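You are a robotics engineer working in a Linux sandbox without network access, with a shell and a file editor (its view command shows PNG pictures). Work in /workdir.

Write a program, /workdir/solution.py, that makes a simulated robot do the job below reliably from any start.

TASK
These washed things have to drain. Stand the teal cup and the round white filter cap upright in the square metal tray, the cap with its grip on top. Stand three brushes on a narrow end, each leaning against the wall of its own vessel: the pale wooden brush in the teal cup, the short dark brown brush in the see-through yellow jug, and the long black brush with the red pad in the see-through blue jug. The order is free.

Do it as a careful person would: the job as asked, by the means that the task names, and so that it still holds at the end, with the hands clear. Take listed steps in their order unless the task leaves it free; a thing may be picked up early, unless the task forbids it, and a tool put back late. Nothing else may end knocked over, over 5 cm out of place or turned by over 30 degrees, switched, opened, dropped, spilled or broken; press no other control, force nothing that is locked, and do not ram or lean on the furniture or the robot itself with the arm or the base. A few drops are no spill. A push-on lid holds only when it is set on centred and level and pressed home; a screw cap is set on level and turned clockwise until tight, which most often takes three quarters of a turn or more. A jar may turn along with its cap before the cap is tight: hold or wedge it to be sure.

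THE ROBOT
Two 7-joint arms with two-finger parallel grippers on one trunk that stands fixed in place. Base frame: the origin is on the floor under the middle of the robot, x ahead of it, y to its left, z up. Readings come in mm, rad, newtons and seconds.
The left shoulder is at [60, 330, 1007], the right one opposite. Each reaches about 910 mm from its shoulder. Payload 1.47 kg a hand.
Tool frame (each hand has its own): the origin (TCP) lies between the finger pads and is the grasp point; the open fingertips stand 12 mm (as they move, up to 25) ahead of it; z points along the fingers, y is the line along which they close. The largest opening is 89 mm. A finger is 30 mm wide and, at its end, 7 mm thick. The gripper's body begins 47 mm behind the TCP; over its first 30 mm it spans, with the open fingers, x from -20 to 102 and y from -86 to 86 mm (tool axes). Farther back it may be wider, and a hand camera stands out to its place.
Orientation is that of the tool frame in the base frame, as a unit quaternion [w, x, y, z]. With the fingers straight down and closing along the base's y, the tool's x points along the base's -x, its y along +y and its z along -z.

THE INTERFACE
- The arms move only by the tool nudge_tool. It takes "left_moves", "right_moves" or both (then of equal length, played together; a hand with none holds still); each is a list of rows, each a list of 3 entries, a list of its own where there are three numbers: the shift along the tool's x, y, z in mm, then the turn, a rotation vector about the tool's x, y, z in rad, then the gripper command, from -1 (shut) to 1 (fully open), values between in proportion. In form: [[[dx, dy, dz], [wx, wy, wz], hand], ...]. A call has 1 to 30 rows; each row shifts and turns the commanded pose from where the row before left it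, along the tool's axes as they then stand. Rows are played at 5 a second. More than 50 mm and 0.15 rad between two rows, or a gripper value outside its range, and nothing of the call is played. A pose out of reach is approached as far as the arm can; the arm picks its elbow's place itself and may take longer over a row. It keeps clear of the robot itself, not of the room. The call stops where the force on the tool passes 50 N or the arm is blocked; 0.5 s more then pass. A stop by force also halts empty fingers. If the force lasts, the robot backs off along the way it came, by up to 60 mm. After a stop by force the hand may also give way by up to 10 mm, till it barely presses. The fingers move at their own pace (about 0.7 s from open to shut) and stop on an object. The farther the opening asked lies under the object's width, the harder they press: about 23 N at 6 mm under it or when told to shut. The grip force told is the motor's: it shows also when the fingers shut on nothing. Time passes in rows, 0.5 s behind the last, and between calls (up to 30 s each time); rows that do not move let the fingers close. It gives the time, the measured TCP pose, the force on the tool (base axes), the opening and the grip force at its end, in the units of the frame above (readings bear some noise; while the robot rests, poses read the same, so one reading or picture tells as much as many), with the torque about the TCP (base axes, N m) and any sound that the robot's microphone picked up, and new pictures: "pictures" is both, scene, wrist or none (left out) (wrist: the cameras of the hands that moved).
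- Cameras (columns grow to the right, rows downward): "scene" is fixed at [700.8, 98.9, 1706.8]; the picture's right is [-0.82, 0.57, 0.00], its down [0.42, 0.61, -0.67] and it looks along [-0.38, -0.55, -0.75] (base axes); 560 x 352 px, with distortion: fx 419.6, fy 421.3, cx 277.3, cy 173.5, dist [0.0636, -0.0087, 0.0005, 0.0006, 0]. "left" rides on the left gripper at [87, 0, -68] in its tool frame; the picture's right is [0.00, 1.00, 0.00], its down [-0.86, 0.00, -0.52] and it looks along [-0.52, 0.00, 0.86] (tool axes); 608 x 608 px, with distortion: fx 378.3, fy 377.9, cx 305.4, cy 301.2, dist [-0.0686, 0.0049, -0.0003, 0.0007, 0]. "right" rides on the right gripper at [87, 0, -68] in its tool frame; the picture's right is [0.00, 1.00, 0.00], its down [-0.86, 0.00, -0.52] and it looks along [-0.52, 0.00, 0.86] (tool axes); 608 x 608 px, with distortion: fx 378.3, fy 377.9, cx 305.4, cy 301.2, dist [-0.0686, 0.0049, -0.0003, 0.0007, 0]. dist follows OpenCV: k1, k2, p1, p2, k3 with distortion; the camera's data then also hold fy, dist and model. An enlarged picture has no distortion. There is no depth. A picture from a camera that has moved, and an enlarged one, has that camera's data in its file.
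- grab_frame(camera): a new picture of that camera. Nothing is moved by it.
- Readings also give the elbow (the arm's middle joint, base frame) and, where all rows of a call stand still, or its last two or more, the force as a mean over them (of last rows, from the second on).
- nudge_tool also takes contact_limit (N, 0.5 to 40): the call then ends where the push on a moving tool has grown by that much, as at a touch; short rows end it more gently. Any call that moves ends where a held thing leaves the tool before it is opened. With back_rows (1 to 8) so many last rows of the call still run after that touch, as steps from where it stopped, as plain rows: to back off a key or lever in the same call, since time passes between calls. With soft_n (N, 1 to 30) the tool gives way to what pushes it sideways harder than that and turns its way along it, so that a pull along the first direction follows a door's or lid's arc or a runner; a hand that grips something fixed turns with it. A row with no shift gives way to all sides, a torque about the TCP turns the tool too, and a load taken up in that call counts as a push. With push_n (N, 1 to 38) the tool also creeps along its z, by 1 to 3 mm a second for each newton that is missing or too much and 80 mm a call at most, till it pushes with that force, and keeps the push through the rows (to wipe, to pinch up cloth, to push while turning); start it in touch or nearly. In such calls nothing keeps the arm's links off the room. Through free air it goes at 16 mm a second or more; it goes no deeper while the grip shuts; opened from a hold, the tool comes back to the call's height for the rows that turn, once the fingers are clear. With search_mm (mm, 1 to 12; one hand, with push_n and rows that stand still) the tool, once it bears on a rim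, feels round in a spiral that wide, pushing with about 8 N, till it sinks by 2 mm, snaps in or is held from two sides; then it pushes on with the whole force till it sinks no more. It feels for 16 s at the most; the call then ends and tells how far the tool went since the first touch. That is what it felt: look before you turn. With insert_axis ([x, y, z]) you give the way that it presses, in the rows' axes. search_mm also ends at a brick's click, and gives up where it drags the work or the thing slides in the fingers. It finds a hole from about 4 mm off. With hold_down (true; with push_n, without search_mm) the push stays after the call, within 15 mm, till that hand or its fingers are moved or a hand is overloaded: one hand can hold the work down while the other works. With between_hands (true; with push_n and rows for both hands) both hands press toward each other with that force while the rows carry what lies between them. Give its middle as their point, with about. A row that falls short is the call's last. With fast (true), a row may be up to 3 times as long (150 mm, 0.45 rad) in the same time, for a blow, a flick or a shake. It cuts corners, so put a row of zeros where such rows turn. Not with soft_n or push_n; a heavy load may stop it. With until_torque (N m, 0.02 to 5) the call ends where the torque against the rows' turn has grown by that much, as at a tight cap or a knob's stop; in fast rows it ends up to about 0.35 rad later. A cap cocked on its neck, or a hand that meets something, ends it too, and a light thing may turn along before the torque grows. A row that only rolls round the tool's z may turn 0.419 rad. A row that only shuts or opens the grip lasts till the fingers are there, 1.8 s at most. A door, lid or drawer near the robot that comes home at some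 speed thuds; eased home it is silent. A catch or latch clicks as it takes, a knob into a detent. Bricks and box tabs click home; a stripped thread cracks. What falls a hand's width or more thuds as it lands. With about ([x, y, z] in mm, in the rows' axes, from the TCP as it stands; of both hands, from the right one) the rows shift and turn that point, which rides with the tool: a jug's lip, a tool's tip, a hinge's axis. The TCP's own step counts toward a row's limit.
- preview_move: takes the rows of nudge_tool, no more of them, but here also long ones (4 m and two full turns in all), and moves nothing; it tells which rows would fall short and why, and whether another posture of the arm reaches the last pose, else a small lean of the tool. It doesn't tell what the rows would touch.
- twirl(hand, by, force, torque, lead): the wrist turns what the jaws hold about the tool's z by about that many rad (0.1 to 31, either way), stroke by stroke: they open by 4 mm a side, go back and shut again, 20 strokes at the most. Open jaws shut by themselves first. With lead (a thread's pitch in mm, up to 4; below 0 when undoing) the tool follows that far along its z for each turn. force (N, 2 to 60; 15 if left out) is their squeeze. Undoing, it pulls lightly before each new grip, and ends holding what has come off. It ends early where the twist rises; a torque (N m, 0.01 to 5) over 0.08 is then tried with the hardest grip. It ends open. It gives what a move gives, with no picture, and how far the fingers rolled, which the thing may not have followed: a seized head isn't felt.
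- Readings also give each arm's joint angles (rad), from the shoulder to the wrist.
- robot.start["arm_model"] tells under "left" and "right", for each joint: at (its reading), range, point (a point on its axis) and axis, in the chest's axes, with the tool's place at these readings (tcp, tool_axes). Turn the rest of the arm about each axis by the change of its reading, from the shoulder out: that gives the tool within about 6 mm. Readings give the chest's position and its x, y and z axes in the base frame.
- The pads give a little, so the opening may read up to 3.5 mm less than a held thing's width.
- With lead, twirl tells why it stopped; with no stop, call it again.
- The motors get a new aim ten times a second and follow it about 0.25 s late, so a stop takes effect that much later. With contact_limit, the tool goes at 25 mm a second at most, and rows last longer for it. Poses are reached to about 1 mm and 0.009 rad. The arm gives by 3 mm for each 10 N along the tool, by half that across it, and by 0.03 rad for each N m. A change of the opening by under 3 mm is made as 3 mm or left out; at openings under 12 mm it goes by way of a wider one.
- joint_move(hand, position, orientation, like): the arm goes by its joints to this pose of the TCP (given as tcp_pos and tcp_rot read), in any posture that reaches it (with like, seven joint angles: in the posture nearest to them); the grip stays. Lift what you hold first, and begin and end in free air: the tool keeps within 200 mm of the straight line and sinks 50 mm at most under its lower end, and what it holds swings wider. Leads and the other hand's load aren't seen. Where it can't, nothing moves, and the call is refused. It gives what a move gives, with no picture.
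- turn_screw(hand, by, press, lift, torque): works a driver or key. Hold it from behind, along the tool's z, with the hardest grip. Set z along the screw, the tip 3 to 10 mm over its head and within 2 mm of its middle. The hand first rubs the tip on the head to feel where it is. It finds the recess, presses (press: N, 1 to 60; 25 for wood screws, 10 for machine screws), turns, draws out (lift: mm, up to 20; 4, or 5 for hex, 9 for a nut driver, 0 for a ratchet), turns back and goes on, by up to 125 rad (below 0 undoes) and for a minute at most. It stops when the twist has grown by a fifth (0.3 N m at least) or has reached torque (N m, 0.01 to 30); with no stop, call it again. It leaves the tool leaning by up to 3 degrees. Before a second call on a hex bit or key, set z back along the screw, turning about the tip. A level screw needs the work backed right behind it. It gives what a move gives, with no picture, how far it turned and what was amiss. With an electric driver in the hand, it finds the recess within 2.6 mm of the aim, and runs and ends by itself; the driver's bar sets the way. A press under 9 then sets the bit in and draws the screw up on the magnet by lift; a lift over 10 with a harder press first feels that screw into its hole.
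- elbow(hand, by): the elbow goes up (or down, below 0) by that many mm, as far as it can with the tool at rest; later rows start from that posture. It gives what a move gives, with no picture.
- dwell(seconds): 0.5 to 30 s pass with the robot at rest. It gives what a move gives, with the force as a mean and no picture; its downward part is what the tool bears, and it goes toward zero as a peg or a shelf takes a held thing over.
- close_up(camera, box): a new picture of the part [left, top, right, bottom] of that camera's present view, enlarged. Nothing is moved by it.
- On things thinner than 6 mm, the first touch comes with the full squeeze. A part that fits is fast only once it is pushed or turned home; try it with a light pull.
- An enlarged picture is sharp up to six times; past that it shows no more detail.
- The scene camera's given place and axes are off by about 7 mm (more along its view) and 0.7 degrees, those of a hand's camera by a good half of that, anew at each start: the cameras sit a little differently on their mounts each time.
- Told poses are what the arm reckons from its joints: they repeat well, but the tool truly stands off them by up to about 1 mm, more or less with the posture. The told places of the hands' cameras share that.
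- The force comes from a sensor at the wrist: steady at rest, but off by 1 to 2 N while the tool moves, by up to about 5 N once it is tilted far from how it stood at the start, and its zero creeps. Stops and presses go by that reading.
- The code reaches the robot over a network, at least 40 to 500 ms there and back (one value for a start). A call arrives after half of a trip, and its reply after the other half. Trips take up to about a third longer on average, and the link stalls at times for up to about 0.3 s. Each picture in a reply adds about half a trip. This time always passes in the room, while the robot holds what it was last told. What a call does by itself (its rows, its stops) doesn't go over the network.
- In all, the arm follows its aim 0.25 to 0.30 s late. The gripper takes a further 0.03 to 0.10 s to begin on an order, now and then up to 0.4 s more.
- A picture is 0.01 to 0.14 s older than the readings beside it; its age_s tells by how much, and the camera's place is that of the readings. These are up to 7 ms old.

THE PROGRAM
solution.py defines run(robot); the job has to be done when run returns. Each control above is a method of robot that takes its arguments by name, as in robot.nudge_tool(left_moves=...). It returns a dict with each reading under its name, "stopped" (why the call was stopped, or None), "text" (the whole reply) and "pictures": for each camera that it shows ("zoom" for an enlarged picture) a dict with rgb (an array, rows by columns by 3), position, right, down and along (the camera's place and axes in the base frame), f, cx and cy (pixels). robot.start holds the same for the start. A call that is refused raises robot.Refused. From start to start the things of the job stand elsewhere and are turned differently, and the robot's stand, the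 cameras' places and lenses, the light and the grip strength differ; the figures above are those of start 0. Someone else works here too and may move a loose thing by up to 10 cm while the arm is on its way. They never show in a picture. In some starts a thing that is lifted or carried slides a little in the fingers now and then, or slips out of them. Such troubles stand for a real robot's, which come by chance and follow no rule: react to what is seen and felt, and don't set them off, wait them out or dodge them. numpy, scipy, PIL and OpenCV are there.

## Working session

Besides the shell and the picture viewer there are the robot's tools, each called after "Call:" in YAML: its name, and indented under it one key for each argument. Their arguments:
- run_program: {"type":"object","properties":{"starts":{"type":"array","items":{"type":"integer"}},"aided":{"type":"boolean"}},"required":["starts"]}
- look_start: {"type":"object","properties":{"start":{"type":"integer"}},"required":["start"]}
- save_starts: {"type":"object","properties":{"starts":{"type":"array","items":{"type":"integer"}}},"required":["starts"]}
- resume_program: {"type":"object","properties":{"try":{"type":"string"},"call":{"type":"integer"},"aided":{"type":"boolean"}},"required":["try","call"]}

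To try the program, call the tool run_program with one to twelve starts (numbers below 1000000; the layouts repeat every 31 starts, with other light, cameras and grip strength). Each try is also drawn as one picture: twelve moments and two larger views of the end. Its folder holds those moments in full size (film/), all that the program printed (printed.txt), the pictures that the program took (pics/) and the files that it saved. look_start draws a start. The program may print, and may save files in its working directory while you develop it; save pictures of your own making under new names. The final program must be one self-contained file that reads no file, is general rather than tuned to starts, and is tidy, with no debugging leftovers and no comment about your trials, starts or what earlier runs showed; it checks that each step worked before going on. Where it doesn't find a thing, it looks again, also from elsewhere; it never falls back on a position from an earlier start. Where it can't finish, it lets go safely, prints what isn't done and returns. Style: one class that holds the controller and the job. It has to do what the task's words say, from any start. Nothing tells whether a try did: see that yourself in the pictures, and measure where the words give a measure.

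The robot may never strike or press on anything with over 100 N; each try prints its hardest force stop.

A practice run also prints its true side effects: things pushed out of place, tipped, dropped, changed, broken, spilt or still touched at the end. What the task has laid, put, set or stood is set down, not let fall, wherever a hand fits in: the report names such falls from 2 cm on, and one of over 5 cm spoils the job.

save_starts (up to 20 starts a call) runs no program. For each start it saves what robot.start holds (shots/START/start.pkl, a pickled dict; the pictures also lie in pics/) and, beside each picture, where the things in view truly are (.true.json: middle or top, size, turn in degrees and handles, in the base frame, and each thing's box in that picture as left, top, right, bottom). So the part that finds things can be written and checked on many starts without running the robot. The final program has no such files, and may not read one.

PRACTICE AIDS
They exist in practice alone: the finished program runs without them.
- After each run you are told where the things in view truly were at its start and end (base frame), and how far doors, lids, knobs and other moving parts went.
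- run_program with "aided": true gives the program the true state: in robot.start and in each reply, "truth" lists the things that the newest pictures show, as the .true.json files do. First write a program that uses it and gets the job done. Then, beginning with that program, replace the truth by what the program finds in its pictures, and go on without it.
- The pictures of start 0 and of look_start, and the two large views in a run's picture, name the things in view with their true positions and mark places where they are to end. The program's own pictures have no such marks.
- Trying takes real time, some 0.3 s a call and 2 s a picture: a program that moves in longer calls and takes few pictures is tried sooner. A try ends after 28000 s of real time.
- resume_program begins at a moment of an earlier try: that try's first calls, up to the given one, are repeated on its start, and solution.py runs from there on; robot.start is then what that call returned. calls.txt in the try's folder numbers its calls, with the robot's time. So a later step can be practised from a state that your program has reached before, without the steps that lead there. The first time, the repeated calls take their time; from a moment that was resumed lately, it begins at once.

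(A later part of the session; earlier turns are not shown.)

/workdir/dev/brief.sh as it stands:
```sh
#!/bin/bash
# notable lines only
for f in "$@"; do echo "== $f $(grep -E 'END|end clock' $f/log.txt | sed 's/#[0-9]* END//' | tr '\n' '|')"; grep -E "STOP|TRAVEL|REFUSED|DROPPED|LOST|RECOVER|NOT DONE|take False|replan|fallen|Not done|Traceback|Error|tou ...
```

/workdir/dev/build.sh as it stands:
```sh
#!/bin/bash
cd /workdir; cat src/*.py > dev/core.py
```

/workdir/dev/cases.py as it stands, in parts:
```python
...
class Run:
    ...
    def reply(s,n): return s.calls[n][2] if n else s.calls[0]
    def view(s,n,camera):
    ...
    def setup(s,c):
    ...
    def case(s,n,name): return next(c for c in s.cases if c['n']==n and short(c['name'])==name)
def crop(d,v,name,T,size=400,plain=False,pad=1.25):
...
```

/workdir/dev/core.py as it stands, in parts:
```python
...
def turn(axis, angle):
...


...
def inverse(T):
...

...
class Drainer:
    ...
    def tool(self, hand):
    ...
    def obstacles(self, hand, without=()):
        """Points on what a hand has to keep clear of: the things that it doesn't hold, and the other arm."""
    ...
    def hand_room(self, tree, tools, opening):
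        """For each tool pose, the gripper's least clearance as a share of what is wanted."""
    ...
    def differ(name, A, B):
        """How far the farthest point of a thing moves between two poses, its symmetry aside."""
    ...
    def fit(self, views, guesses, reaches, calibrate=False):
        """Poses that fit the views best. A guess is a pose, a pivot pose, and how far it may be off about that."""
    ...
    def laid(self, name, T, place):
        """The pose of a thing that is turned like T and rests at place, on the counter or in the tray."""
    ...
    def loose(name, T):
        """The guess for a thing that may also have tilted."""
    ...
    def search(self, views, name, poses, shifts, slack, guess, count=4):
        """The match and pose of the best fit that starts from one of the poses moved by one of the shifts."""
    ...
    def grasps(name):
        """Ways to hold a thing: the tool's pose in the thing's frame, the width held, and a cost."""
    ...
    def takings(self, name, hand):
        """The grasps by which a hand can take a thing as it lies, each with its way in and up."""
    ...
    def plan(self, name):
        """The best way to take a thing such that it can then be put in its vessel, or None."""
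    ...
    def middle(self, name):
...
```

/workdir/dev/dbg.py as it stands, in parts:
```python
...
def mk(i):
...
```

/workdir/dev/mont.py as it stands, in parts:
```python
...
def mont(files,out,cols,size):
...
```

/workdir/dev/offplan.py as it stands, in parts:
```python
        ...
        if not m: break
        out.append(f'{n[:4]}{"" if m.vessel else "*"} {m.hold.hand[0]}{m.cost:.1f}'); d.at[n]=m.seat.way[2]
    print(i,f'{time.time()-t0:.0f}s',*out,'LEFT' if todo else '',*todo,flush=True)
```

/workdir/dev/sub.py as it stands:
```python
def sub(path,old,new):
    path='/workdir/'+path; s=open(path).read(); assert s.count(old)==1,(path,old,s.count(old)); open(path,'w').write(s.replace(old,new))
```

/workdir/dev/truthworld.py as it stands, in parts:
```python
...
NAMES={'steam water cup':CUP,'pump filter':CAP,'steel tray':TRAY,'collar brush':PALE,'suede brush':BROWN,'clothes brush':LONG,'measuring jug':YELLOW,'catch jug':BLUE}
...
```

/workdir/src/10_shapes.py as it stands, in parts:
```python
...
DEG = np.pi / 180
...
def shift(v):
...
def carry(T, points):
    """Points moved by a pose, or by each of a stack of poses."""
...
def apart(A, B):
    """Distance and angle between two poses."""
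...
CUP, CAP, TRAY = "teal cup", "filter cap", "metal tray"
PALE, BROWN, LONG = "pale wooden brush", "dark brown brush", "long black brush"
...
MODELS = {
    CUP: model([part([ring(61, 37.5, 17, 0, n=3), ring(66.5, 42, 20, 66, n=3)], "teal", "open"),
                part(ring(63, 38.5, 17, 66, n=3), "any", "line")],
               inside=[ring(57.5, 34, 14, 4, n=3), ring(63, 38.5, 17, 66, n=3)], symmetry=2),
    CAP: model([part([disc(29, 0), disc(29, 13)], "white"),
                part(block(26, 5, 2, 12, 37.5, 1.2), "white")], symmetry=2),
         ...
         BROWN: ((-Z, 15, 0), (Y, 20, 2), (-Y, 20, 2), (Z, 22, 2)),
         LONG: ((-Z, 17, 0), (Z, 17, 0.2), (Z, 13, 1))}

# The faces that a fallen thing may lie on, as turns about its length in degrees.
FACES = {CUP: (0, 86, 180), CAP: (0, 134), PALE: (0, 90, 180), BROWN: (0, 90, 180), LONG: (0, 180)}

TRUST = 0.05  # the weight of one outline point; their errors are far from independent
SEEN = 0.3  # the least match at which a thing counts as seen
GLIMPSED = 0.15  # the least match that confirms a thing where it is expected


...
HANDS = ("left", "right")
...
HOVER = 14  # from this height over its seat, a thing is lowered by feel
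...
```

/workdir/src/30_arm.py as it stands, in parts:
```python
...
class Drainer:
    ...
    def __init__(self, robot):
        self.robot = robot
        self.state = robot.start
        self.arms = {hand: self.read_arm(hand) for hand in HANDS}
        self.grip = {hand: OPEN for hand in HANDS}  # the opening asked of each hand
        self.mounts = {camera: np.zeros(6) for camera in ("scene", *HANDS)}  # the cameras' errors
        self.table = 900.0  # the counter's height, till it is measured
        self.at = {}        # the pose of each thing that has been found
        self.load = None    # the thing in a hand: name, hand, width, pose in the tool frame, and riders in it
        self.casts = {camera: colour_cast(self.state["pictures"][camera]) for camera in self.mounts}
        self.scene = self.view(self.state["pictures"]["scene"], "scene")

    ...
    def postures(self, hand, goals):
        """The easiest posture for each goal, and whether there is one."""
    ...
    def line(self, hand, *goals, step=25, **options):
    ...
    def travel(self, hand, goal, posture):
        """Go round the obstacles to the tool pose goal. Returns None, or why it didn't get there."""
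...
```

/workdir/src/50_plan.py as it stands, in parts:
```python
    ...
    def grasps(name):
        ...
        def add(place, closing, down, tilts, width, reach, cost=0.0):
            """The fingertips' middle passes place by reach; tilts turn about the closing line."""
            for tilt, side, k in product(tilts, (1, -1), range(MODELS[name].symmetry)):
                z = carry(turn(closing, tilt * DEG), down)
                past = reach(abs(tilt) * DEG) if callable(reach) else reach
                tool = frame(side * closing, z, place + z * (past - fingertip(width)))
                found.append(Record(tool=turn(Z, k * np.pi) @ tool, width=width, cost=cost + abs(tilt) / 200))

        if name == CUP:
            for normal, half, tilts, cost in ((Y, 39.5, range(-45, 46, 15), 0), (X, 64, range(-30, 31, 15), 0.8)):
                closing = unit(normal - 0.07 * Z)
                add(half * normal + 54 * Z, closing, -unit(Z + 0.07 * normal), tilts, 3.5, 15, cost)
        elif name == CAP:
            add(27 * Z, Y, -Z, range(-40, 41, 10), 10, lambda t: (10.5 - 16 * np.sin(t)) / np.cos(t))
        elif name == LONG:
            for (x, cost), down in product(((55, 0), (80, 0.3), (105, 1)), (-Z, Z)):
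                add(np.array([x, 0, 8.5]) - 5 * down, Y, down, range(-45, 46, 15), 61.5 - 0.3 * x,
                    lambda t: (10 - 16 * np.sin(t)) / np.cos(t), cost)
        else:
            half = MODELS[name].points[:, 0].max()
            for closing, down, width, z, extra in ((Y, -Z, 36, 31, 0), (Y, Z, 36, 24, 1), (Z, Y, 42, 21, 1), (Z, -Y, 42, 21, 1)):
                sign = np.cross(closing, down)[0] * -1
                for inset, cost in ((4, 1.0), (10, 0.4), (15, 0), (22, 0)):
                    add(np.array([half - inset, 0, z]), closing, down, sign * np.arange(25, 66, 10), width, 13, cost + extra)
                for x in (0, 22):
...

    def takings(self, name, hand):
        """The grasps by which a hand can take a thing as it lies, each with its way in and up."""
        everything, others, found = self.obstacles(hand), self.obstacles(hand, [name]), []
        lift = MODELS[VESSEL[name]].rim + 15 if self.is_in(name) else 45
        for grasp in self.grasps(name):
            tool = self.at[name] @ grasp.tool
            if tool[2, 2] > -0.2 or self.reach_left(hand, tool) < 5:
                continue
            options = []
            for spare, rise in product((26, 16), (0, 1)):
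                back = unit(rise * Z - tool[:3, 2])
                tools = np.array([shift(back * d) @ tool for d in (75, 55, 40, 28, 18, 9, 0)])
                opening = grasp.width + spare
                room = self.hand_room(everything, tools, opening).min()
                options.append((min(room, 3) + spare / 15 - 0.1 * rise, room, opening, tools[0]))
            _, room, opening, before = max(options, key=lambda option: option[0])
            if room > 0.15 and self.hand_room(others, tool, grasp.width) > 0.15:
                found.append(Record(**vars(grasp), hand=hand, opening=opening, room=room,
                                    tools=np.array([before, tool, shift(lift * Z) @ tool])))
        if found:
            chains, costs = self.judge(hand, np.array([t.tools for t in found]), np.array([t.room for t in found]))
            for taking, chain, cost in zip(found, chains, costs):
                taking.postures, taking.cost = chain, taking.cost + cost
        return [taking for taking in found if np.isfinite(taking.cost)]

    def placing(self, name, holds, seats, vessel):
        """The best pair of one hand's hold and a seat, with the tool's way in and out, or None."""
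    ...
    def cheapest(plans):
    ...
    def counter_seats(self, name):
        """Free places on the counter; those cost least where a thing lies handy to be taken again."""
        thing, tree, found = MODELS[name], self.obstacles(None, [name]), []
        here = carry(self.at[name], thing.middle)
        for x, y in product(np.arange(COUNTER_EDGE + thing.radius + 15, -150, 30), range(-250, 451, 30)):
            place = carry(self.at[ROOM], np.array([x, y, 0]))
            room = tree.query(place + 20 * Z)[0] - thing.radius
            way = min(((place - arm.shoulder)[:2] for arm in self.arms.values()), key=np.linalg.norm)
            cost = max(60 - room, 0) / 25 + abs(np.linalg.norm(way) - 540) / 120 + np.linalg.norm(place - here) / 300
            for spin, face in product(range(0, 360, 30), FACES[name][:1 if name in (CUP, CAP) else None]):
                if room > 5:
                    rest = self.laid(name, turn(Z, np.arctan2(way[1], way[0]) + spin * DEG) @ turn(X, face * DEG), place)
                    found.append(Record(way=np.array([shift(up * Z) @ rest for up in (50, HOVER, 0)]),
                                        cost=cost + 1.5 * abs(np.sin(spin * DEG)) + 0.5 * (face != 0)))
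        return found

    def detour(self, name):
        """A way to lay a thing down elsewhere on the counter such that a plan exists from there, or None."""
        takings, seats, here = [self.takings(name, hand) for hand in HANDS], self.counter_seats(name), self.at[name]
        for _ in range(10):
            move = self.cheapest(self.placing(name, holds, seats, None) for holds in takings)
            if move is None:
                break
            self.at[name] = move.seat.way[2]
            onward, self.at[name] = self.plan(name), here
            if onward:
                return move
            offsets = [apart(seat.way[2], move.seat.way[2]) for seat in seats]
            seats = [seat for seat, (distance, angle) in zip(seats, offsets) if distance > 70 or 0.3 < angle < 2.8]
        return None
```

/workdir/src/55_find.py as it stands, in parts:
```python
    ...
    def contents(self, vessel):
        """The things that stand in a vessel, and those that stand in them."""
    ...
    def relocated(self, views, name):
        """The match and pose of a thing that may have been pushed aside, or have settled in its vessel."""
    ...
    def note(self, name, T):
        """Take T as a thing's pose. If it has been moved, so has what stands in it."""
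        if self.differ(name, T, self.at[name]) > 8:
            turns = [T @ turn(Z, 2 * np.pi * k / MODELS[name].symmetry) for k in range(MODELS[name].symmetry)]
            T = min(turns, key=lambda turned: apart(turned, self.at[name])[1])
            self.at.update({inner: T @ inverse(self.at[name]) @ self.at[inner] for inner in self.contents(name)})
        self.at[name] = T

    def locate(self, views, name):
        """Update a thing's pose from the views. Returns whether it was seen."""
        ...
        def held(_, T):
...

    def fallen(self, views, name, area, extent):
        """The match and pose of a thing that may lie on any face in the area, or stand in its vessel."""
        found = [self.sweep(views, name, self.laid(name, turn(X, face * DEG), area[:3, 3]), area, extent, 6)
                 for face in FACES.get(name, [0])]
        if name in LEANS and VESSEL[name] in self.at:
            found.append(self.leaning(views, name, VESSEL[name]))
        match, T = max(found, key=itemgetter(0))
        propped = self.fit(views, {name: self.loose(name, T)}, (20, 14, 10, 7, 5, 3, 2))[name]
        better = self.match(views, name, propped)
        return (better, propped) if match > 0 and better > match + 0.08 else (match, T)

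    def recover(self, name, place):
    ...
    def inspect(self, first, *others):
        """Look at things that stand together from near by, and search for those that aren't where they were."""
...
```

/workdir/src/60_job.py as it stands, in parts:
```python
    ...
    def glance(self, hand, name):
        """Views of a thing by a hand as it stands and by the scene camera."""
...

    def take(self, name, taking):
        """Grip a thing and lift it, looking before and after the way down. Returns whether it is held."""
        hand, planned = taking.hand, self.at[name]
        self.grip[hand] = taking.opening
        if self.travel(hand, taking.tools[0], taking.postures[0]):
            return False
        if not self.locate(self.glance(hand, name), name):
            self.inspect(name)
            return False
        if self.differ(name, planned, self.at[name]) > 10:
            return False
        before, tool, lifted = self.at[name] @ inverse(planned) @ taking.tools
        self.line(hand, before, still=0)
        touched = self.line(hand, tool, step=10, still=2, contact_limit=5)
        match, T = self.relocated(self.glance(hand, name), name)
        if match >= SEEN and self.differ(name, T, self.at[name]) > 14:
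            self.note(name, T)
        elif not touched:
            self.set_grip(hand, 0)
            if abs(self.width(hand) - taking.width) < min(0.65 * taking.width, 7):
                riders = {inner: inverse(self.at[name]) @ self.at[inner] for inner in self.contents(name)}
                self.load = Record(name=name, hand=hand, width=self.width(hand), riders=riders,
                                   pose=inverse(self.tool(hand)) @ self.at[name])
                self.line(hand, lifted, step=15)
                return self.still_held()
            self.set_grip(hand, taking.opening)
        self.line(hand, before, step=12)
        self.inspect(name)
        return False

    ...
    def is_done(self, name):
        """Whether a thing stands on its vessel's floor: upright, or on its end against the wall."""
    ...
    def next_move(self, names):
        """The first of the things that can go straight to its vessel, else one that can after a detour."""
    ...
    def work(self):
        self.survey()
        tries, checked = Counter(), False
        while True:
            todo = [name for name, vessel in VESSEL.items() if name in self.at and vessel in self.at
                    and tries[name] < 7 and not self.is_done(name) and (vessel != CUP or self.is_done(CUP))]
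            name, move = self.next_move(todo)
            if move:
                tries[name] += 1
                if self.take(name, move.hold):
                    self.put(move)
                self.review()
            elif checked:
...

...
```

View /workdir/viz/a.png

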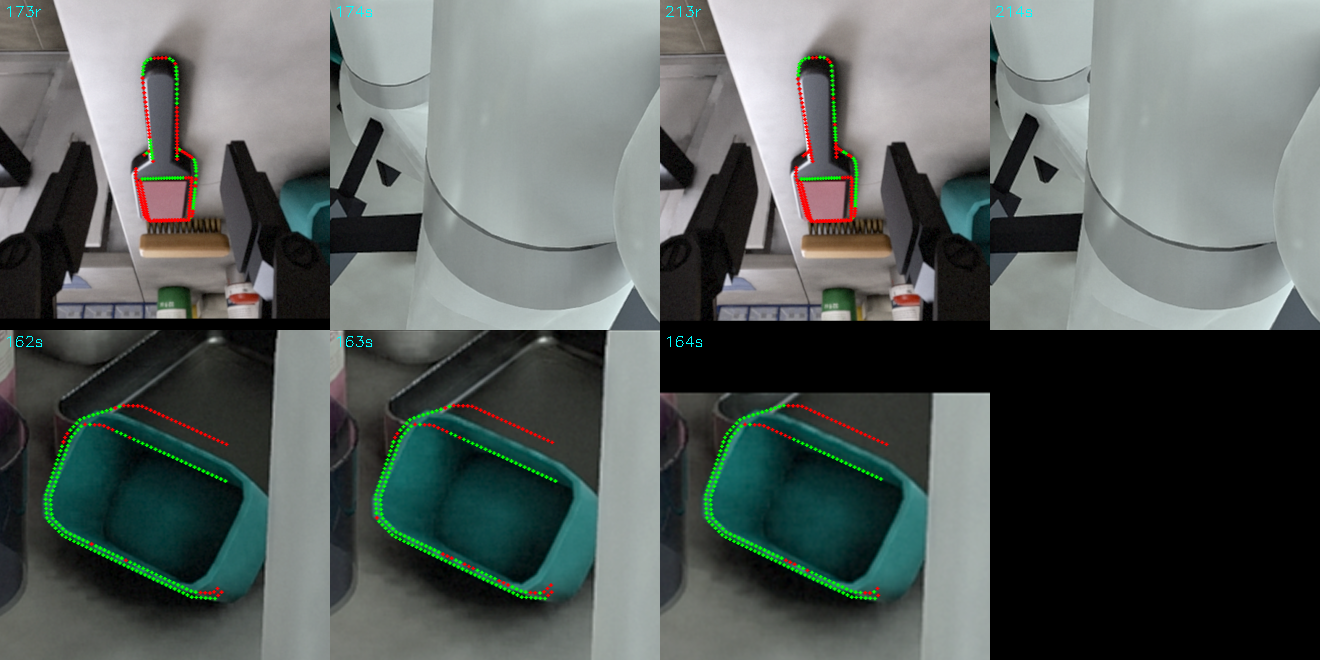

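```bash
cd /workdir && sed -n '1,/#132 SCRAM/p' runs/018_start215/log.txt | cut -c1-220; cd dev; python cases.py 018_start215:64:cap 018_start215:68:cap 018_start215:76:cap
```

```text
#6 counter found
#36 survey table 896.4 room moved 41 0.01 room cupe(-0,-2,0) traye(1,-0,-1) palee(-1,-2,0) browne(0,-2,0) longe(1,-2,-1) yele(1,-3,0) bluee(1,-2,-0) cape(-0,-2,0)
#36 UPSET cup right ->None cost 0.6 tilt 16
#39    see cup rs m0.78 mv0.3 e(-0,-2,0)
#43    see cup rs m0.70 mv0.5 e(-0,-2,0)
#44    grip 0 -> 2.9 23.8N
#45   take True
#49    grip 25 -> 24.8 0.5N touch=True dz-6.1
#51    grip 89 -> 88.9 0.0N
#52  RECOVER cup
#61    fallen cup 0.32 e(1,9,-8) tilt 83/43
#61 UPSET cap right ->None cost 1.7 tilt 65
#64    see cap rs m0.38 rival0.36@11 mv0.7 e(0,-1,0)
#68    see cap rs m0.32 mv30.1 e(-15,-9,0)
#69  inspect cap
#76    see cap srr m0.80 mv28.9 e(-1,-2,0)
#76   take False
#76 UPSET cap right ->None cost 1.7 tilt 65
#79    see cap rs m0.38 rival0.36@10 mv0.5 e(-0,-2,0)
#83    see cap rs m0.30 mv29.6 e(-15,-9,0)
#84  inspect cap
#91    see cap srr m0.80 mv29.2 e(-1,-2,0)
#91   take False
#91 UPSET cap right ->None cost 1.7 tilt 65
#94    see cap rs m0.37 rival0.37@11 mv0.9 e(-0,-2,0)
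#98    see cap rs m0.23 rival0.29@27 mv2.6 e(-2,-1,0)
#99    grip 0 -> 10.1 26.9N
#100   take True
#104    grip 32 -> 32.0 0.5N touch=False dz-8.8
#106    grip 89 -> 88.9 0.2N
#108  RECOVER cap
#117    fallen cap 0.27 e(-122,-188,-11) tilt 139/95
#132    fallen cap 0.36 e(-143,-230,-11) tilt 128/95
#132 SCRAMBLED
```

View /workdir/viz/a.png

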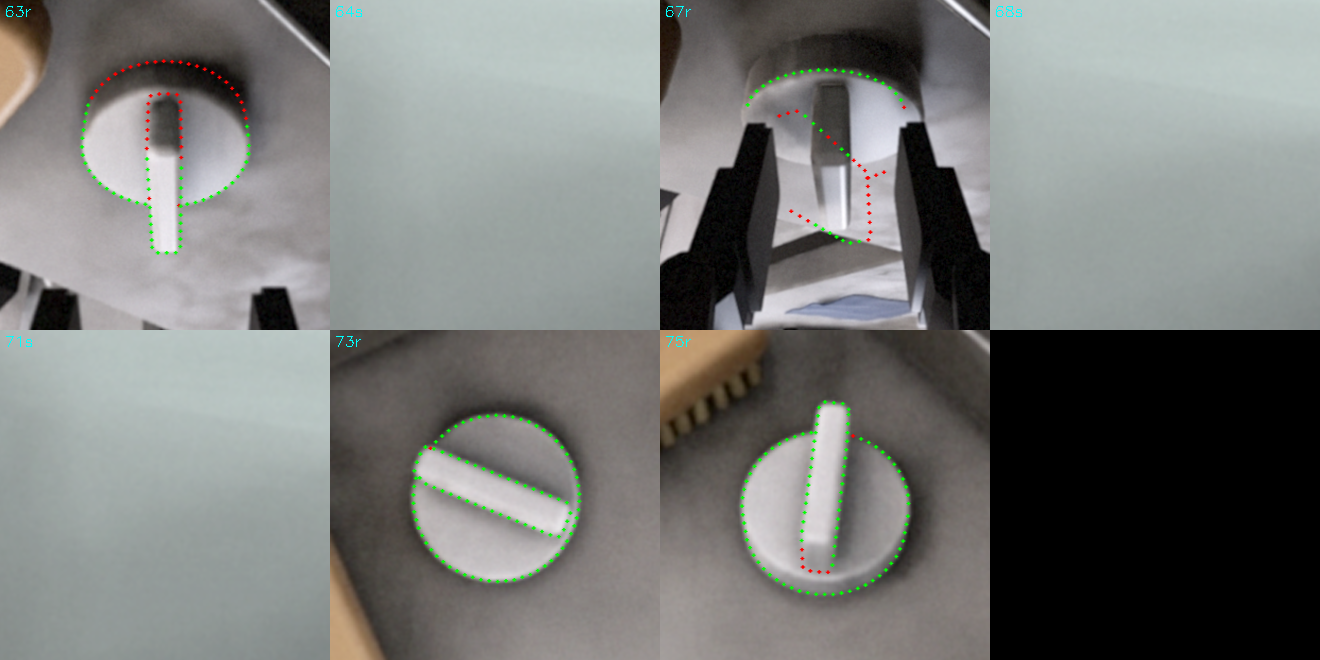

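```bash
cd /workdir/dev && cat > tside.py <<'E'
from dbg import *
for i in map(int,sys.argv[1:]):
    d=mk(i); n=BROWN
    d.at[n]=d.laid(n,d.at[n]@turn(X,90*DEG),d.middle(n))
    seats=d.seats(n); tk=[d.takings(n,h) for h in HANDS]
    print(i,'seats',len(seats),'takings',[len(t) for t in tk])
    tree=d.obstacles(None,[x for x in MODELS if x!=YELLOW])
    if i==int(sys.argv[1]):
      for s in seats[::48]:
        T=inverse(d.at[YELLOW])@s.way[2]; best=[]
        for g in d.grasps(n):
            if g.width==42:
                tools=s.way[1:]@g.tool
                if tools[1,2,2]<.3: best.append((round(d.hand_room(tree,tools,42).min(),2),round(d.hand_room(tree,tools[1:],51).min(),2),g.tool[:3,3].round().tolist(),g.tool[:3,2].round(2).tolist()))
        print(T[:3,:3].round(2).tolist(),sorted(best)[-3:])
    m=d.plan(n); print('  plan',m and m.cost)
E
python tside.py 27 15 3
```

```text
27 seats 96 takings [17, 6]
[[0.26, 0.0, -0.97], [-0.0, 1.0, 0.0], [0.97, 0.0, 0.26]] [(np.float64(-1.53), np.float64(-1.57), [56.0, -5.0, 21.0], [-0.91, 0.42, 0.0]), (np.float64(-1.53), np.float64(-1.57), [56.0, 5.0, 21.0], [-0.91, -0.42, 0.0]), (np.float64(-1.53), np.float64(-1.57), [56.0, 5.0, 21.0], [-0.91, -0.42, 0.0])]
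[[0.37, -0.0, 0.93], [-0.0, -1.0, 0.0], [0.93, 0.0, -0.37]] [(np.float64(-1.57), np.float64(-1.61), [56.0, -5.0, 21.0], [-0.91, 0.42, 0.0]), (np.float64(-1.57), np.float64(-1.61), [56.0, 5.0, 21.0], [-0.91, -0.42, 0.0]), (np.float64(-1.57), np.float64(-1.61), [56.0, 5.0, 21.0], [-0.91, -0.42, 0.0])]
  plan None
15 seats 96 takings [20, 0]
  plan None
3 seats 96 takings [8, 8]
  plan None
```

```bash
cd /workdir && N=0 dev/brief.sh runs/017_start* runs/015_start* | sed 's/est L[0-9a-z]* F[-0-9]* G[-0-9]* //g' | cut -c1-170; cd dev; cat trace.py; python trace.py 018_start213 195 210 long blue
```

```text
== runs/017_start200  pale true L13b F1 G1| brown true L17b F0 G3| long true L13b F1 G3|end clock 598.6 cpu 248|
== runs/017_start203  pale true L13b F-0 G0| brown true L14b F-0 G3| long true L28k F0 G-1|end clock 574.6 cpu 269|
== runs/017_start205  pale true L13b F1 G-1| brown true L18b F1 G1| long true L14k F1 G-1|end clock 589.9 cpu 258|
== runs/017_start206  pale true L14b F-0 G-0| brown true L17b F0 G1| long true L16k F1 G-1|end clock 543.1 cpu 248|
== runs/017_start207  pale true L13b F1 G0| brown true L17b F0 G-1| long true L13b F1 G1|end clock 773.9 cpu 280|
== runs/017_start208  pale true L13b F1 G1| brown true L16b F0 G1| long true L15k F1 G1|end clock 598.1 cpu 253|
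== runs/017_start209  pale true L13b F1 G-1| brown true L18b F1 G2| long true L15k F0 G-23|end clock 750.9 cpu 280|
== runs/017_start210  pale true L13b F1 G0| brown true L16b F1 G1| long true L14b F1 G2|end clock 536.6 cpu 247|
== runs/017_start211  pale true L13b F1 G-0| brown true L16b F1 G4| long true L14k F1 G0|end clock 669.5 cpu 258|
== runs/017_start212  pale true L13b F1 G-0| brown true L16b F0 G2| long true L14k F-0 G1|end clock 619.9 cpu 254|
== runs/017_start213 
== runs/017_start214  pale true L14b F-0 G1| brown true L15b F-0 G3| long true L14k F1 G2|end clock 575.9 cpu 248|
== runs/015_start100  pale true L13b F-0 G-0| brown true L18b F1 G0| long true L14k F1 G1|end clock 441.1 cpu 75|
== runs/015_start101  pale true L13b F1 G-0| brown true L18b F1 G-1| long true L14k F1 G1|end clock 487.6 cpu 82|
== runs/015_start102  pale true L13b F-0 G-0| brown true L16b F0 G-0| long true L14k F1 G1|end clock 550.9 cpu 89|
== runs/015_start103  pale true L13b F1 G1| brown true L15b F1 G1| long true L13k F1 G3|end clock 386.9 cpu 65|
== runs/015_start104  pale true L13b F1 G1| brown true L16b F1 G2| long true L14k F1 G1|end clock 429.9 cpu 77|
== runs/015_start105  pale true L13b F1 G1| brown true L17b F0 G-2| long true L14k F1 G0|end clock 512.1 cpu 84|
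== runs/015_start106  pale true L14b F1 G-1| brown true L18b F1 G-1| long true L13k F2 G2|end clock 457.1 cpu 85|
== runs/015_start107  pale true L13b F1 G1| brown true L13b F0 G3| long true L13b F1 G3|end clock 454.6 cpu 76|
== runs/015_start108  pale true L13b F1 G1| brown true L16b F1 G-0| long true L13k F1 G1|end clock 421.9 cpu 64|
== runs/015_start109  pale true L13b F1 G-0| brown true L15b F1 G1| long true L14k F1 G1|end clock 411.4 cpu 73|
from cases import *
R=Run(sys.argv[1]); a,b=map(int,sys.argv[2:4]); names=[n for n in MODELS if short(n) in sys.argv[4:]]
for n in range(a,b+1):
    m,k,o=R.calls[n]
    if m in('grab_frame','close_up') or not o: continue
    h='left' if 'left_moves' in k or k.get('hand')=='left' else 'right'
    print(n,f"rows{len(k.get(h+'_moves',[]))} cl{k.get('contact_limit')}",o[h+'_tcp_pos'],'w',o[h+'_gripper_width'],'F',o[h+'_ft_force'],*[f"{short(NAMES[t['name']])}{np.array(t['centre']).astype(int)} y{t['yaw']:.0f} t{t['tilt']:.0f}" for x in names for t in o.get('truth',[]) if NAMES.get(t['name'])==x],'STOP' if o['stopped'] else '')
197 rows3 clNone [764.2, 10.6, 1089.1] w 46.1 F [1.1, 3.5, 0.6] long[ 800   23 1040] y-162 t107 blue[838  15 960] y-57 t0 
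198 rows23 cl3 [762.9, 10.1, 1075.4] w 46.1 F [1.2, 3.5, 2.1] long[ 798   22 1026] y-162 t107 blue[838  15 960] y-57 t0 STOP
199 rows2 clNone [762.9, 10.1, 1075.6] w 67.5 F [1.1, 3.5, 1.9] long[ 796   22 1024] y-164 t111 blue[838  15 960] y-57 t0 
200 rows8 clNone [705.3, -8.4, 1073.2] w 67.5 F [1.1, 3.7, 1.8] long[ 797   22 1018] y-165 t118 blue[838  15 960] y-57 t0 
201 rows27 clNone [330.2, 330.2, 1233.1] w 67.5 F [0.3, 0.5, -0.5] long[ 798   37 1019] y169 t117 blue[838  15 960] y-57 t0 
202 rows0 clNone [330.4, 330.1, 1234.2] w 67.5 F [-0.4, 0.5, -0.1] long[ 798   37 1019] y169 t117 blue[838  15 960] y-57 t0 
204 rows16 clNone [776.9, 79.0, 1144.2] w 89.0 F [-2.0, 1.1, 5.0] long[ 802   35 1020] y170 t116 blue[839  15 960] y-57 t0 
206 rows11 clNone [712.9, 7.3, 1136.1] w 89.0 F [0.8, 2.0, 1.6] long[ 801   35 1019] y169 t117 blue[841  14 960] y-57 t0 
208 rows18 clNone [328.4, 328.9, 1234.2] w 89.0 F [0.3, 0.4, -0.1] long[ 801   35 1019] y169 t117 blue[841  14 960] y-57 t0 
209 rows0 clNone [329.9, 330.8, 1233.4] w 89.0 F [-0.1, 0.4, 0.0] long[ 801   35 1019] y169 t117 blue[841  14 960] y-57 t0 
```

```bash
cd /workdir && cp -r src src_v2 && PYTHONPATH=dev python - <<'E'
from sub import sub
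sub('src/10_shapes.py','LONG: ((-Z, 17, 0), (Z, 17, 0.2), (Z, 13, 1))}','LONG: ((-Z, 13, 0), (Z, 13, 0.2))}')
sub('src/10_shapes.py','''FACES = {CUP: (0, 86, 180), CAP: (0, 134), PALE: (0, 90, 180), BROWN: (0, 90, 180), LONG: (0, 180)}
''','''FACES = {CUP: (0, 86, 180), CAP: (0, 134), PALE: (0, 90, 180), BROWN: (0, 90, 180), LONG: (0, 180)}

# Ways to lay a thing down: the turn at which it is let go, and the face that it then settles on.
LAYINGS = {CUP: ((0, 0), (30, 0), (-30, 0)), CAP: ((0, 0), (40, 0), (-40, 0)), LONG: ((0, 0), (180, 180)),
           **dict.fromkeys((PALE, BROWN), ((0, 0), (180, 180), (135, 180), (-135, 180)))}
''')
sub('src/10_shapes.py','''SEEN = 0.3  #''','''PLAIN = 0.5  # a match that leaves no doubt
SEEN = 0.3  #''')
sub('src/30_arm.py','''        self.casts = {''','''        self.tries = []     # the grasps tried so far: the thing's name and pose, and the tool's pose
        self.casts = {''')
sub('src/50_plan.py','''(X, 64, range(-30, 31, 15), 0.8))''','''(X, 64, range(-45, 46, 15), 0.8))''')
sub('src/50_plan.py','''lambda t: (10.5 - 16 * np.sin(t)) / np.cos(t))
''','''lambda t: (10.5 - 16 * np.sin(t)) / np.cos(t))
            add(6.5 * Z, X, Y, range(-30, 31, 15), 58, 7, 3)  # by the rim, when it has tipped over
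            add(np.array([0, -29, 6.5]), Z, Y, (-20, 0, 20), 13, 18, 3)
''')
sub('src/50_plan.py','''                taking.postures, taking.cost = chain, taking.cost + cost
''','''                offsets = [apart(taking.tools[1], miss.tool) for miss in self.misses(name)]
                cost += 1.5 * sum(distance < 12 and angle < 0.15 for distance, angle in offsets)
                taking.postures, taking.cost = chain, taking.cost + cost
''')
sub('src/50_plan.py','''    def takings(self, name, hand):''','''    def misses(self, name):
        """The earlier tries after which a thing still lies as it did."""
        return [t for t in self.tries if t.name == name and self.differ(name, t.pose, self.at[name]) < 7]

    def takings(self, name, hand):''')
sub('src/50_plan.py','''            for spin, face in product(range(0, 360, 30), FACES[name][:1 if name in (CUP, CAP) else None]):
                if room > 5:
                    rest = self.laid(name, turn(Z, np.arctan2(way[1], way[0]) + spin * DEG) @ turn(X, face * DEG), place)
                    found.append(Record(way=np.array([shift(up * Z) @ rest for up in (50, HOVER, 0)]),
                                        cost=cost + 1.5 * abs(np.sin(spin * DEG)) + 0.5 * (face != 0)))
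''','''            if room < 5:
                continue
            for spin, (roll, face) in product(range(0, 360, 30), LAYINGS[name]):
                heading = turn(Z, np.arctan2(way[1], way[0]) + spin * DEG)
                rest, settled = (self.laid(name, heading @ turn(X, angle * DEG), place) for angle in (roll, face))
                found.append(Record(way=np.array([shift(up * Z) @ rest for up in (50, HOVER, 0)]), settled=settled,
                                    cost=cost + 1.5 * abs(np.sin(spin * DEG)) + 0.5 * (face != 0) + 2 * (roll != face)))
''')
sub('src/50_plan.py','self.at[name] = move.seat.way[2]\n','self.at[name] = move.seat.settled\n')
sub('src/55_find.py','''        if self.differ(name, T, self.at[name]) > 8:
            turns = [T @ turn(Z, 2 * np.pi * k / MODELS[name].symmetry) for k in range(MODELS[name].symmetry)]
            T = min(turns, key=lambda turned: apart(turned, self.at[name])[1])
''','''        turns = [T @ turn(Z, 2 * np.pi * k / MODELS[name].symmetry) for k in range(MODELS[name].symmetry)]
        T = min(turns, key=lambda turned: apart(turned, self.at[name])[1])
        if self.differ(name, T, self.at[name]) > 8:
''')
sub('src/55_find.py','''        propped = self.fit(views, {name: self.loose(name, T)}, (20, 14, 10, 7, 5, 3, 2))[name]
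        better = self.match(views, name, propped)
        return (better, propped) if match > 0 and better > match + 0.08 else (match, T)
''','''        rival = self.propped(views, name, carry(T, MODELS[name].middle))
        return rival if rival[0] > match + 0.1 else (match, T)
''')
sub('src/55_find.py','''    def fallen(self,''','''    def propped(self, views, name, place):
        """The match and pose of a thing that lies tilted anyhow near place."""
        angles = product(range(0, 360, 18), range(15, 180, 19), range(0, 360 // MODELS[name].symmetry, 30))
        poses = np.array([self.laid(name, turn(Z, spin * DEG) @ turn(X, tilt * DEG) @ turn(Z, roll * DEG), place)
                          for spin, tilt, roll in angles])
        shifts = np.array(list(product(range(-48, 49, 12), range(-48, 49, 12), [0])))
        return self.search(views, name, poses, shifts, 8, self.loose, count=8)

    def fallen(self,''')
sub('src/60_job.py','''    def take(self, name, taking):
        """Grip a thing and lift it, looking before and after the way down. Returns whether it is held."""
        hand, planned = taking.hand, self.at[name]
        self.grip[hand] = taking.opening
        if self.travel(hand, taking.tools[0], taking.postures[0]):
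            return False
        if not self.locate(self.glance(hand, name), name):
            self.inspect(name)
            return False
        if self.differ(name, planned, self.at[name]) > 10:
            return False
        before, tool, lifted = self.at[name] @ inverse(planned) @ taking.tools
        self.line(hand, before, still=0)
        touched = self.line(hand, tool, step=10, still=2, contact_limit=5)
        match, T = self.relocated(self.glance(hand, name), name)
        if match >= SEEN and self.differ(name, T, self.at[name]) > 14:
''','''    def take(self, name, taking):
        """Grip a thing and lift it, looking before and after the way down. Returns whether it is held.

        These looks may mislead; once they have raised a false alarm, only a plain one counts.
        """
        hand, planned, wary = taking.hand, self.at[name], not self.misses(name)
        self.tries.append(Record(name=name, pose=planned, tool=taking.tools[1]))
        self.grip[hand], sure = taking.opening, SEEN if wary else PLAIN
        if self.travel(hand, taking.tools[0], taking.postures[0]):
            return False
        match, T = self.relocated(self.glance(hand, name), name)
        moved = self.differ(name, T, planned) > 10
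        if match >= sure:
            self.note(name, T)
        if (moved or match < GLIMPSED) and (wary or match >= sure):
            self.inspect(name, *self.contents(name))
            return False
        before, tool, lifted = self.at[name] @ inverse(planned) @ taking.tools
        self.line(hand, before, still=0)
        touched = self.line(hand, tool, step=10, still=2, contact_limit=5)
        match, T = self.relocated(self.glance(hand, name), name)
        if match >= sure and self.differ(name, T, self.at[name]) > 14:
''')
sub('src/60_job.py','''        self.line(hand, before, step=12)
        self.inspect(name)
''','''        self.line(hand, before, step=12)
        self.inspect(name, *self.contents(name))
''')
sub('src/60_job.py','''        tries, checked = Counter(), False
        while True:
''','''        checked = False
        while True:
            tries = Counter(t.name for t in self.tries)
''')
sub('src/60_job.py','''                tries[name] += 1
''','')
sub('dev/offplan.py',"d.at[n]=m.seat.way[2]","d.at[n]=getattr(m.seat,'settled',m.seat.way[2])")
E
bash dev/build.sh; cd dev; cat > tprop.py <<'E'
from cases import *
R=Run('018_start215')
def views(a,b): return [R.view(n,R.calls[n][1]['camera']) for n in range(a,b+1) if R.calls[n][0] in('grab_frame','close_up')]
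c=R.case(64,'cap'); R.setup(c); d=R.d; ims=[]
for n,a,b in((CUP,52,61),(CAP,108,117)):
    V=views(a,b); t=[t for k in range(a,b+1) for t in R.reply(k).get('truth',[]) if NAMES.get(t['name'])==n][-1]; del d.at[n]; t0=time.time()
    m,T=d.fallen(V,n,shift(np.array(t['centre'])+[30,-20,0]),(200,200)); print(n,m,carry(T,MODELS[n].middle)-t['centre'],np.arccos(T[2,2])/DEG,t['tilt'],time.time()-t0)
    ims+=[crop(d,v,n,T,330,pad=1.6) for v in V]
    if n==CAP:
        m,T=d.propped(V,n,np.array(t['centre'])); print(n,m,carry(T,MODELS[n].middle)-t['centre'],np.arccos(T[2,2])/DEG); ims+=[crop(d,v,n,T,330,pad=2.6) for v in V]
    d.at[n]=T
mont(ims,'/workdir/viz/a.png',4,330)
E
python tprop.py
cat > tside.py <<'E'
from dbg import *
for i in map(int,sys.argv[1:]):
  out=[]
  for n,a,tray in((BROWN,90,0),(CAP,134,0),(CAP,134,1),(CUP,86,0),(CUP,180,0)):
    d=mk(i); t0=time.time(); d.at[n]=d.laid(n,d.at[n]@turn(X,a*DEG),d.middle(TRAY if tray else n)+tray*np.array([30,30,0])); s=f'{n[:6]}{a}:'
    for k in range(3):
        if d.is_done(n): break
        _,m=d.next_move([n])
        if not m: s+=' NONE'; break
        s+=f' {m.hold.hand[0]}{m.cost:.1f}w{m.hold.width:.0f}'; d.at[n]=getattr(m.seat,'settled',m.seat.way[2])
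    out.append(s+f' {time.time()-t0:.0f}s |')
  print(i,*out,flush=True)
E
python tside.py 27 15 3 16 & python tside.py 0 5 9 12; wait
```

```text
teal cup 0.798432411683665 [-0.  -3.2 -0.4] 43.87662699636751 43 8.560194492340088
filter cap 0.2651659443017298 [-122.3 -187.2  -11.1] 138.99354248877438 95 3.5890986919403076
filter cap 0.7465674614092523 [-0.  -1.3  1.7] 92.79563436373996
0 dark b90: NONE 2s | filter134: r8.4w13 r1.1w10 6s | filter134: NONE 3s | teal c86: r9.0w4 1s | teal c180: NONE 0s |
27 dark b90: NONE 7s | filter134: r6.5w58 r1.2w10 6s | filter134: r10.2w13 r1.1w10 5s | teal c86: r14.7w4 1s | teal c180: NONE 0s |
5 dark b90: NONE 5s | filter134: r9.1w58 r1.4w10 5s | filter134: NONE 0s | teal c86: r15.8w4 1s | teal c180: NONE 0s |
15 dark b90: NONE 5s | filter134: l8.4w58 l1.1w10 7s | filter134: NONE 0s | teal c86: l14.0w4 1s | teal c180: NONE 0s |
9 dark b90: NONE 3s | filter134: r7.8w58 r1.2w10 7s | filter134: r8.1w13 r1.2w10 5s | teal c86: r13.0w4 1s | teal c180: NONE 0s |
3 dark b90: NONE 5s | filter134: r6.6w58 r1.2w10 6s | filter134: NONE 0s | teal c86: r12.6w4 1s | teal c180: NONE 0s |
12 dark b90: NONE 2s | filter134: r9.2w58 r1.3w10 6s | filter134: NONE 0s | teal c86: r15.5w4 1s | teal c180: NONE 0s |
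16 dark b90: NONE 3s | filter134: r7.5w13 r1.2w10 5s | filter134: r10.1w13 r1.1w10 5s | teal c86: r12.7w4 1s | teal c180: NONE 0s |
```

View /workdir/viz/a.png

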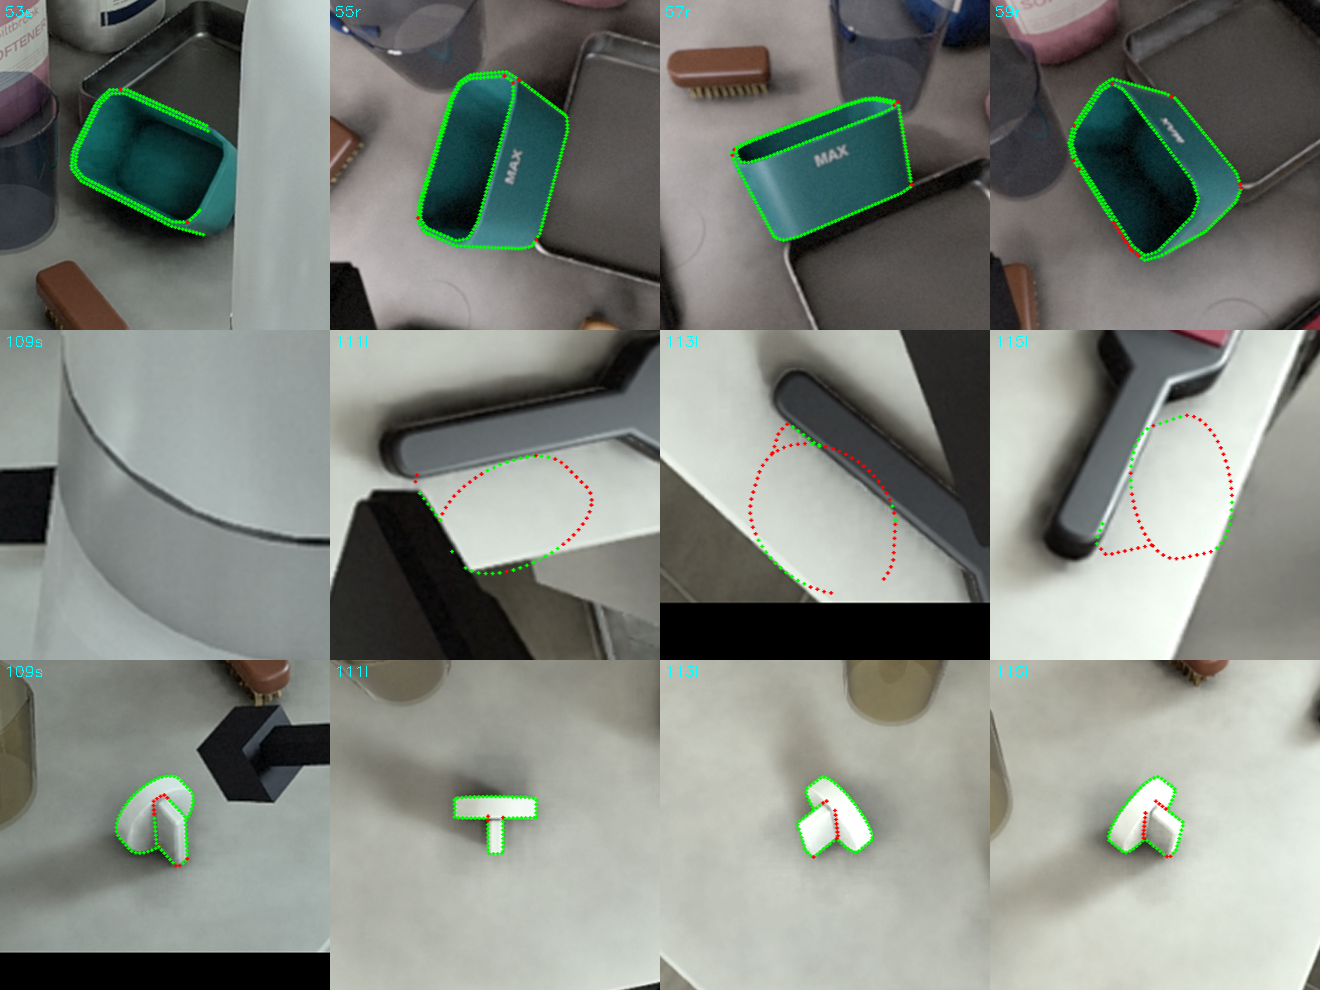

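```bash
cd /workdir && PYTHONPATH=dev python - <<'E'
from sub import sub
sub('src/10_shapes.py','''# The faces that a fallen thing may lie on, as turns about its length in degrees.
FACES = {CUP: (0, 86, 180), CAP: (0, 134), PALE: (0, 90, 180), BROWN: (0, 90, 180), LONG: (0, 180)}
''','''# The other faces that a fallen thing may lie on, as turns in degrees.
FACES = {CUP: (86 * X, 86 * Y, 180 * X), CAP: (134 * X, 95 * Y), LONG: (180 * X,),
         PALE: (90 * X, 180 * X), BROWN: (90 * X, 180 * X)}
''')
sub('src/10_shapes.py','''the turn at which it is let go, and the face that it then settles on.''','''the turn about its length at which it is let go, and that at which it settles.''')
sub('src/55_find.py','''turn(X, face * DEG), area[:3, 3]), area, extent, 6)
                 for face in FACES.get(name, [0])]''','''turn(face, DEG), area[:3, 3]), area, extent, 6)
                 for face in (0 * X, *FACES.get(name, ()))]''')
sub('src/50_plan.py','''            add(27 * Z, Y, -Z, range(-40, 41, 10), 10, lambda t: (10.5 - 16 * np.sin(t)) / np.cos(t))
''','''            for tilts, cost in ((range(-40, 41, 10), 0), ((-70, -55, 55, 70), 3)):
                add(27 * Z, Y, -Z, tilts, 10, lambda t: (10.5 - 16 * np.sin(t)) / np.cos(t), cost)
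''')
E
bash dev/build.sh; cd dev; cat > t1.py <<'E'
from dbg import *
for i in map(int,sys.argv[1:]):
    d=mk(i); n=BROWN; T0=d.at[n]
    d.at[n]=d.laid(n,T0@turn(X,180*DEG),d.middle(n)); m=d.plan(n); print(i,'from back',m and m.cost, (d.detour(n) or Record(cost=None)).cost)
    d.at[n]=d.laid(n,T0@turn(X,90*DEG),d.middle(n))
    seats=d.counter_seats(n); tk=[d.takings(n,h) for h in HANDS]; tree=d.obstacles(None,[n])
    print([ (t.tool[:3,3].round().tolist(),t.tool[:3,2].round(1).tolist()) for t in tk[0]+tk[1]][:30])
    for a in (120,125,135,145,60,50,40):
        T=d.laid(n,T0@turn(X,a*DEG),d.middle(n)); print(a,max(d.hand_room(tree,T@t.tool,42) for t in tk[0]+tk[1]).round(2),max(d.hand_room(tree,T@t.tool,51) for t in tk[0]+tk[1]).round(2))
    m=d.cheapest(d.placing(n,h,seats,None) for h in tk); print(m and m.cost)
E
python t1.py 27 15
```

```text
27 from back None None
[([4.0, 13.0, 21.0], [-0.3, -1.0, 0.0]), ([4.0, 13.0, 21.0], [-0.3, -1.0, 0.0]), ([0.0, 14.0, 21.0], [-0.0, -1.0, 0.0]), ([0.0, 14.0, 21.0], [-0.0, -1.0, 0.0]), ([-18.0, 13.0, 21.0], [-0.3, -1.0, 0.0]), ([-18.0, 13.0, 21.0], [-0.3, -1.0, 0.0]), ([-22.0, 14.0, 21.0], [-0.0, -1.0, 0.0]), ([-22.0, 14.0, 21.0], [-0.0, -1.0, 0.0]), ([4.0, 13.0, 21.0], [-0.3, -1.0, 0.0]), ([4.0, 13.0, 21.0], [-0.3, -1.0, 0.0]), ([0.0, 14.0, 21.0], [0.0, -1.0, 0.0]), ([0.0, 14.0, 21.0], [0.0, -1.0, 0.0]), ([26.0, 13.0, 21.0], [-0.3, -1.0, 0.0]), ([26.0, 13.0, 21.0], [-0.3, -1.0, 0.0]), ([22.0, 14.0, 21.0], [0.0, -1.0, 0.0]), ([22.0, 14.0, 21.0], [0.0, -1.0, 0.0]), ([18.0, 13.0, 21.0], [0.3, -1.0, 0.0]), ([-4.0, 13.0, 21.0], [0.3, -1.0, 0.0]), ([-4.0, 13.0, 21.0], [0.3, -1.0, 0.0]), ([-26.0, 13.0, 21.0], [0.3, -1.0, 0.0]), ([-26.0, 13.0, 21.0], [0.3, -1.0, 0.0]), ([-4.0, 13.0, 21.0], [0.3, -1.0, 0.0]), ([-4.0, 13.0, 21.0],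 [0.3, -1.0, 0.0])]
120 0.77 0.36
125 0.49 -0.04
135 -0.82 -1.05
145 -1.0 -1.69
60 -0.45 -0.85
50 -0.77 -1.42
40 -1.1 -1.99
None
15 from back None None
[([4.0, 13.0, 21.0], [-0.3, -1.0, 0.0]), ([0.0, 14.0, 21.0], [-0.0, -1.0, 0.0]), ([0.0, 14.0, 21.0], [-0.0, -1.0, 0.0]), ([-4.0, 13.0, 21.0], [0.3, -1.0, 0.0]), ([-4.0, 13.0, 21.0], [0.3, -1.0, 0.0]), ([-18.0, 13.0, 21.0], [-0.3, -1.0, 0.0]), ([-18.0, 13.0, 21.0], [-0.3, -1.0, 0.0]), ([-22.0, 14.0, 21.0], [-0.0, -1.0, 0.0]), ([-22.0, 14.0, 21.0], [-0.0, -1.0, 0.0]), ([-26.0, 13.0, 21.0], [0.3, -1.0, 0.0]), ([-26.0, 13.0, 21.0], [0.3, -1.0, 0.0]), ([4.0, 13.0, 21.0], [-0.3, -1.0, 0.0]), ([0.0, 14.0, 21.0], [0.0, -1.0, 0.0]), ([0.0, 14.0, 21.0], [0.0, -1.0, 0.0]), ([-4.0, 13.0, 21.0], [0.3, -1.0, 0.0]), ([-4.0, 13.0, 21.0], [0.3, -1.0, 0.0]), ([26.0, 13.0, 21.0], [-0.3, -1.0, 0.0]), ([22.0, 14.0, 21.0], [0.0, -1.0, 0.0]), ([18.0, 13.0, 21.0], [0.3, -1.0, 0.0]), ([18.0, 13.0, 21.0], [0.3, -1.0, 0.0])]
120 0.77 0.36
125 0.49 -0.04
135 -0.08 -0.86
145 -0.69 -1.69
60 -0.45 -0.85
50 -0.77 -1.42
40 -1.1 -1.99
None
```

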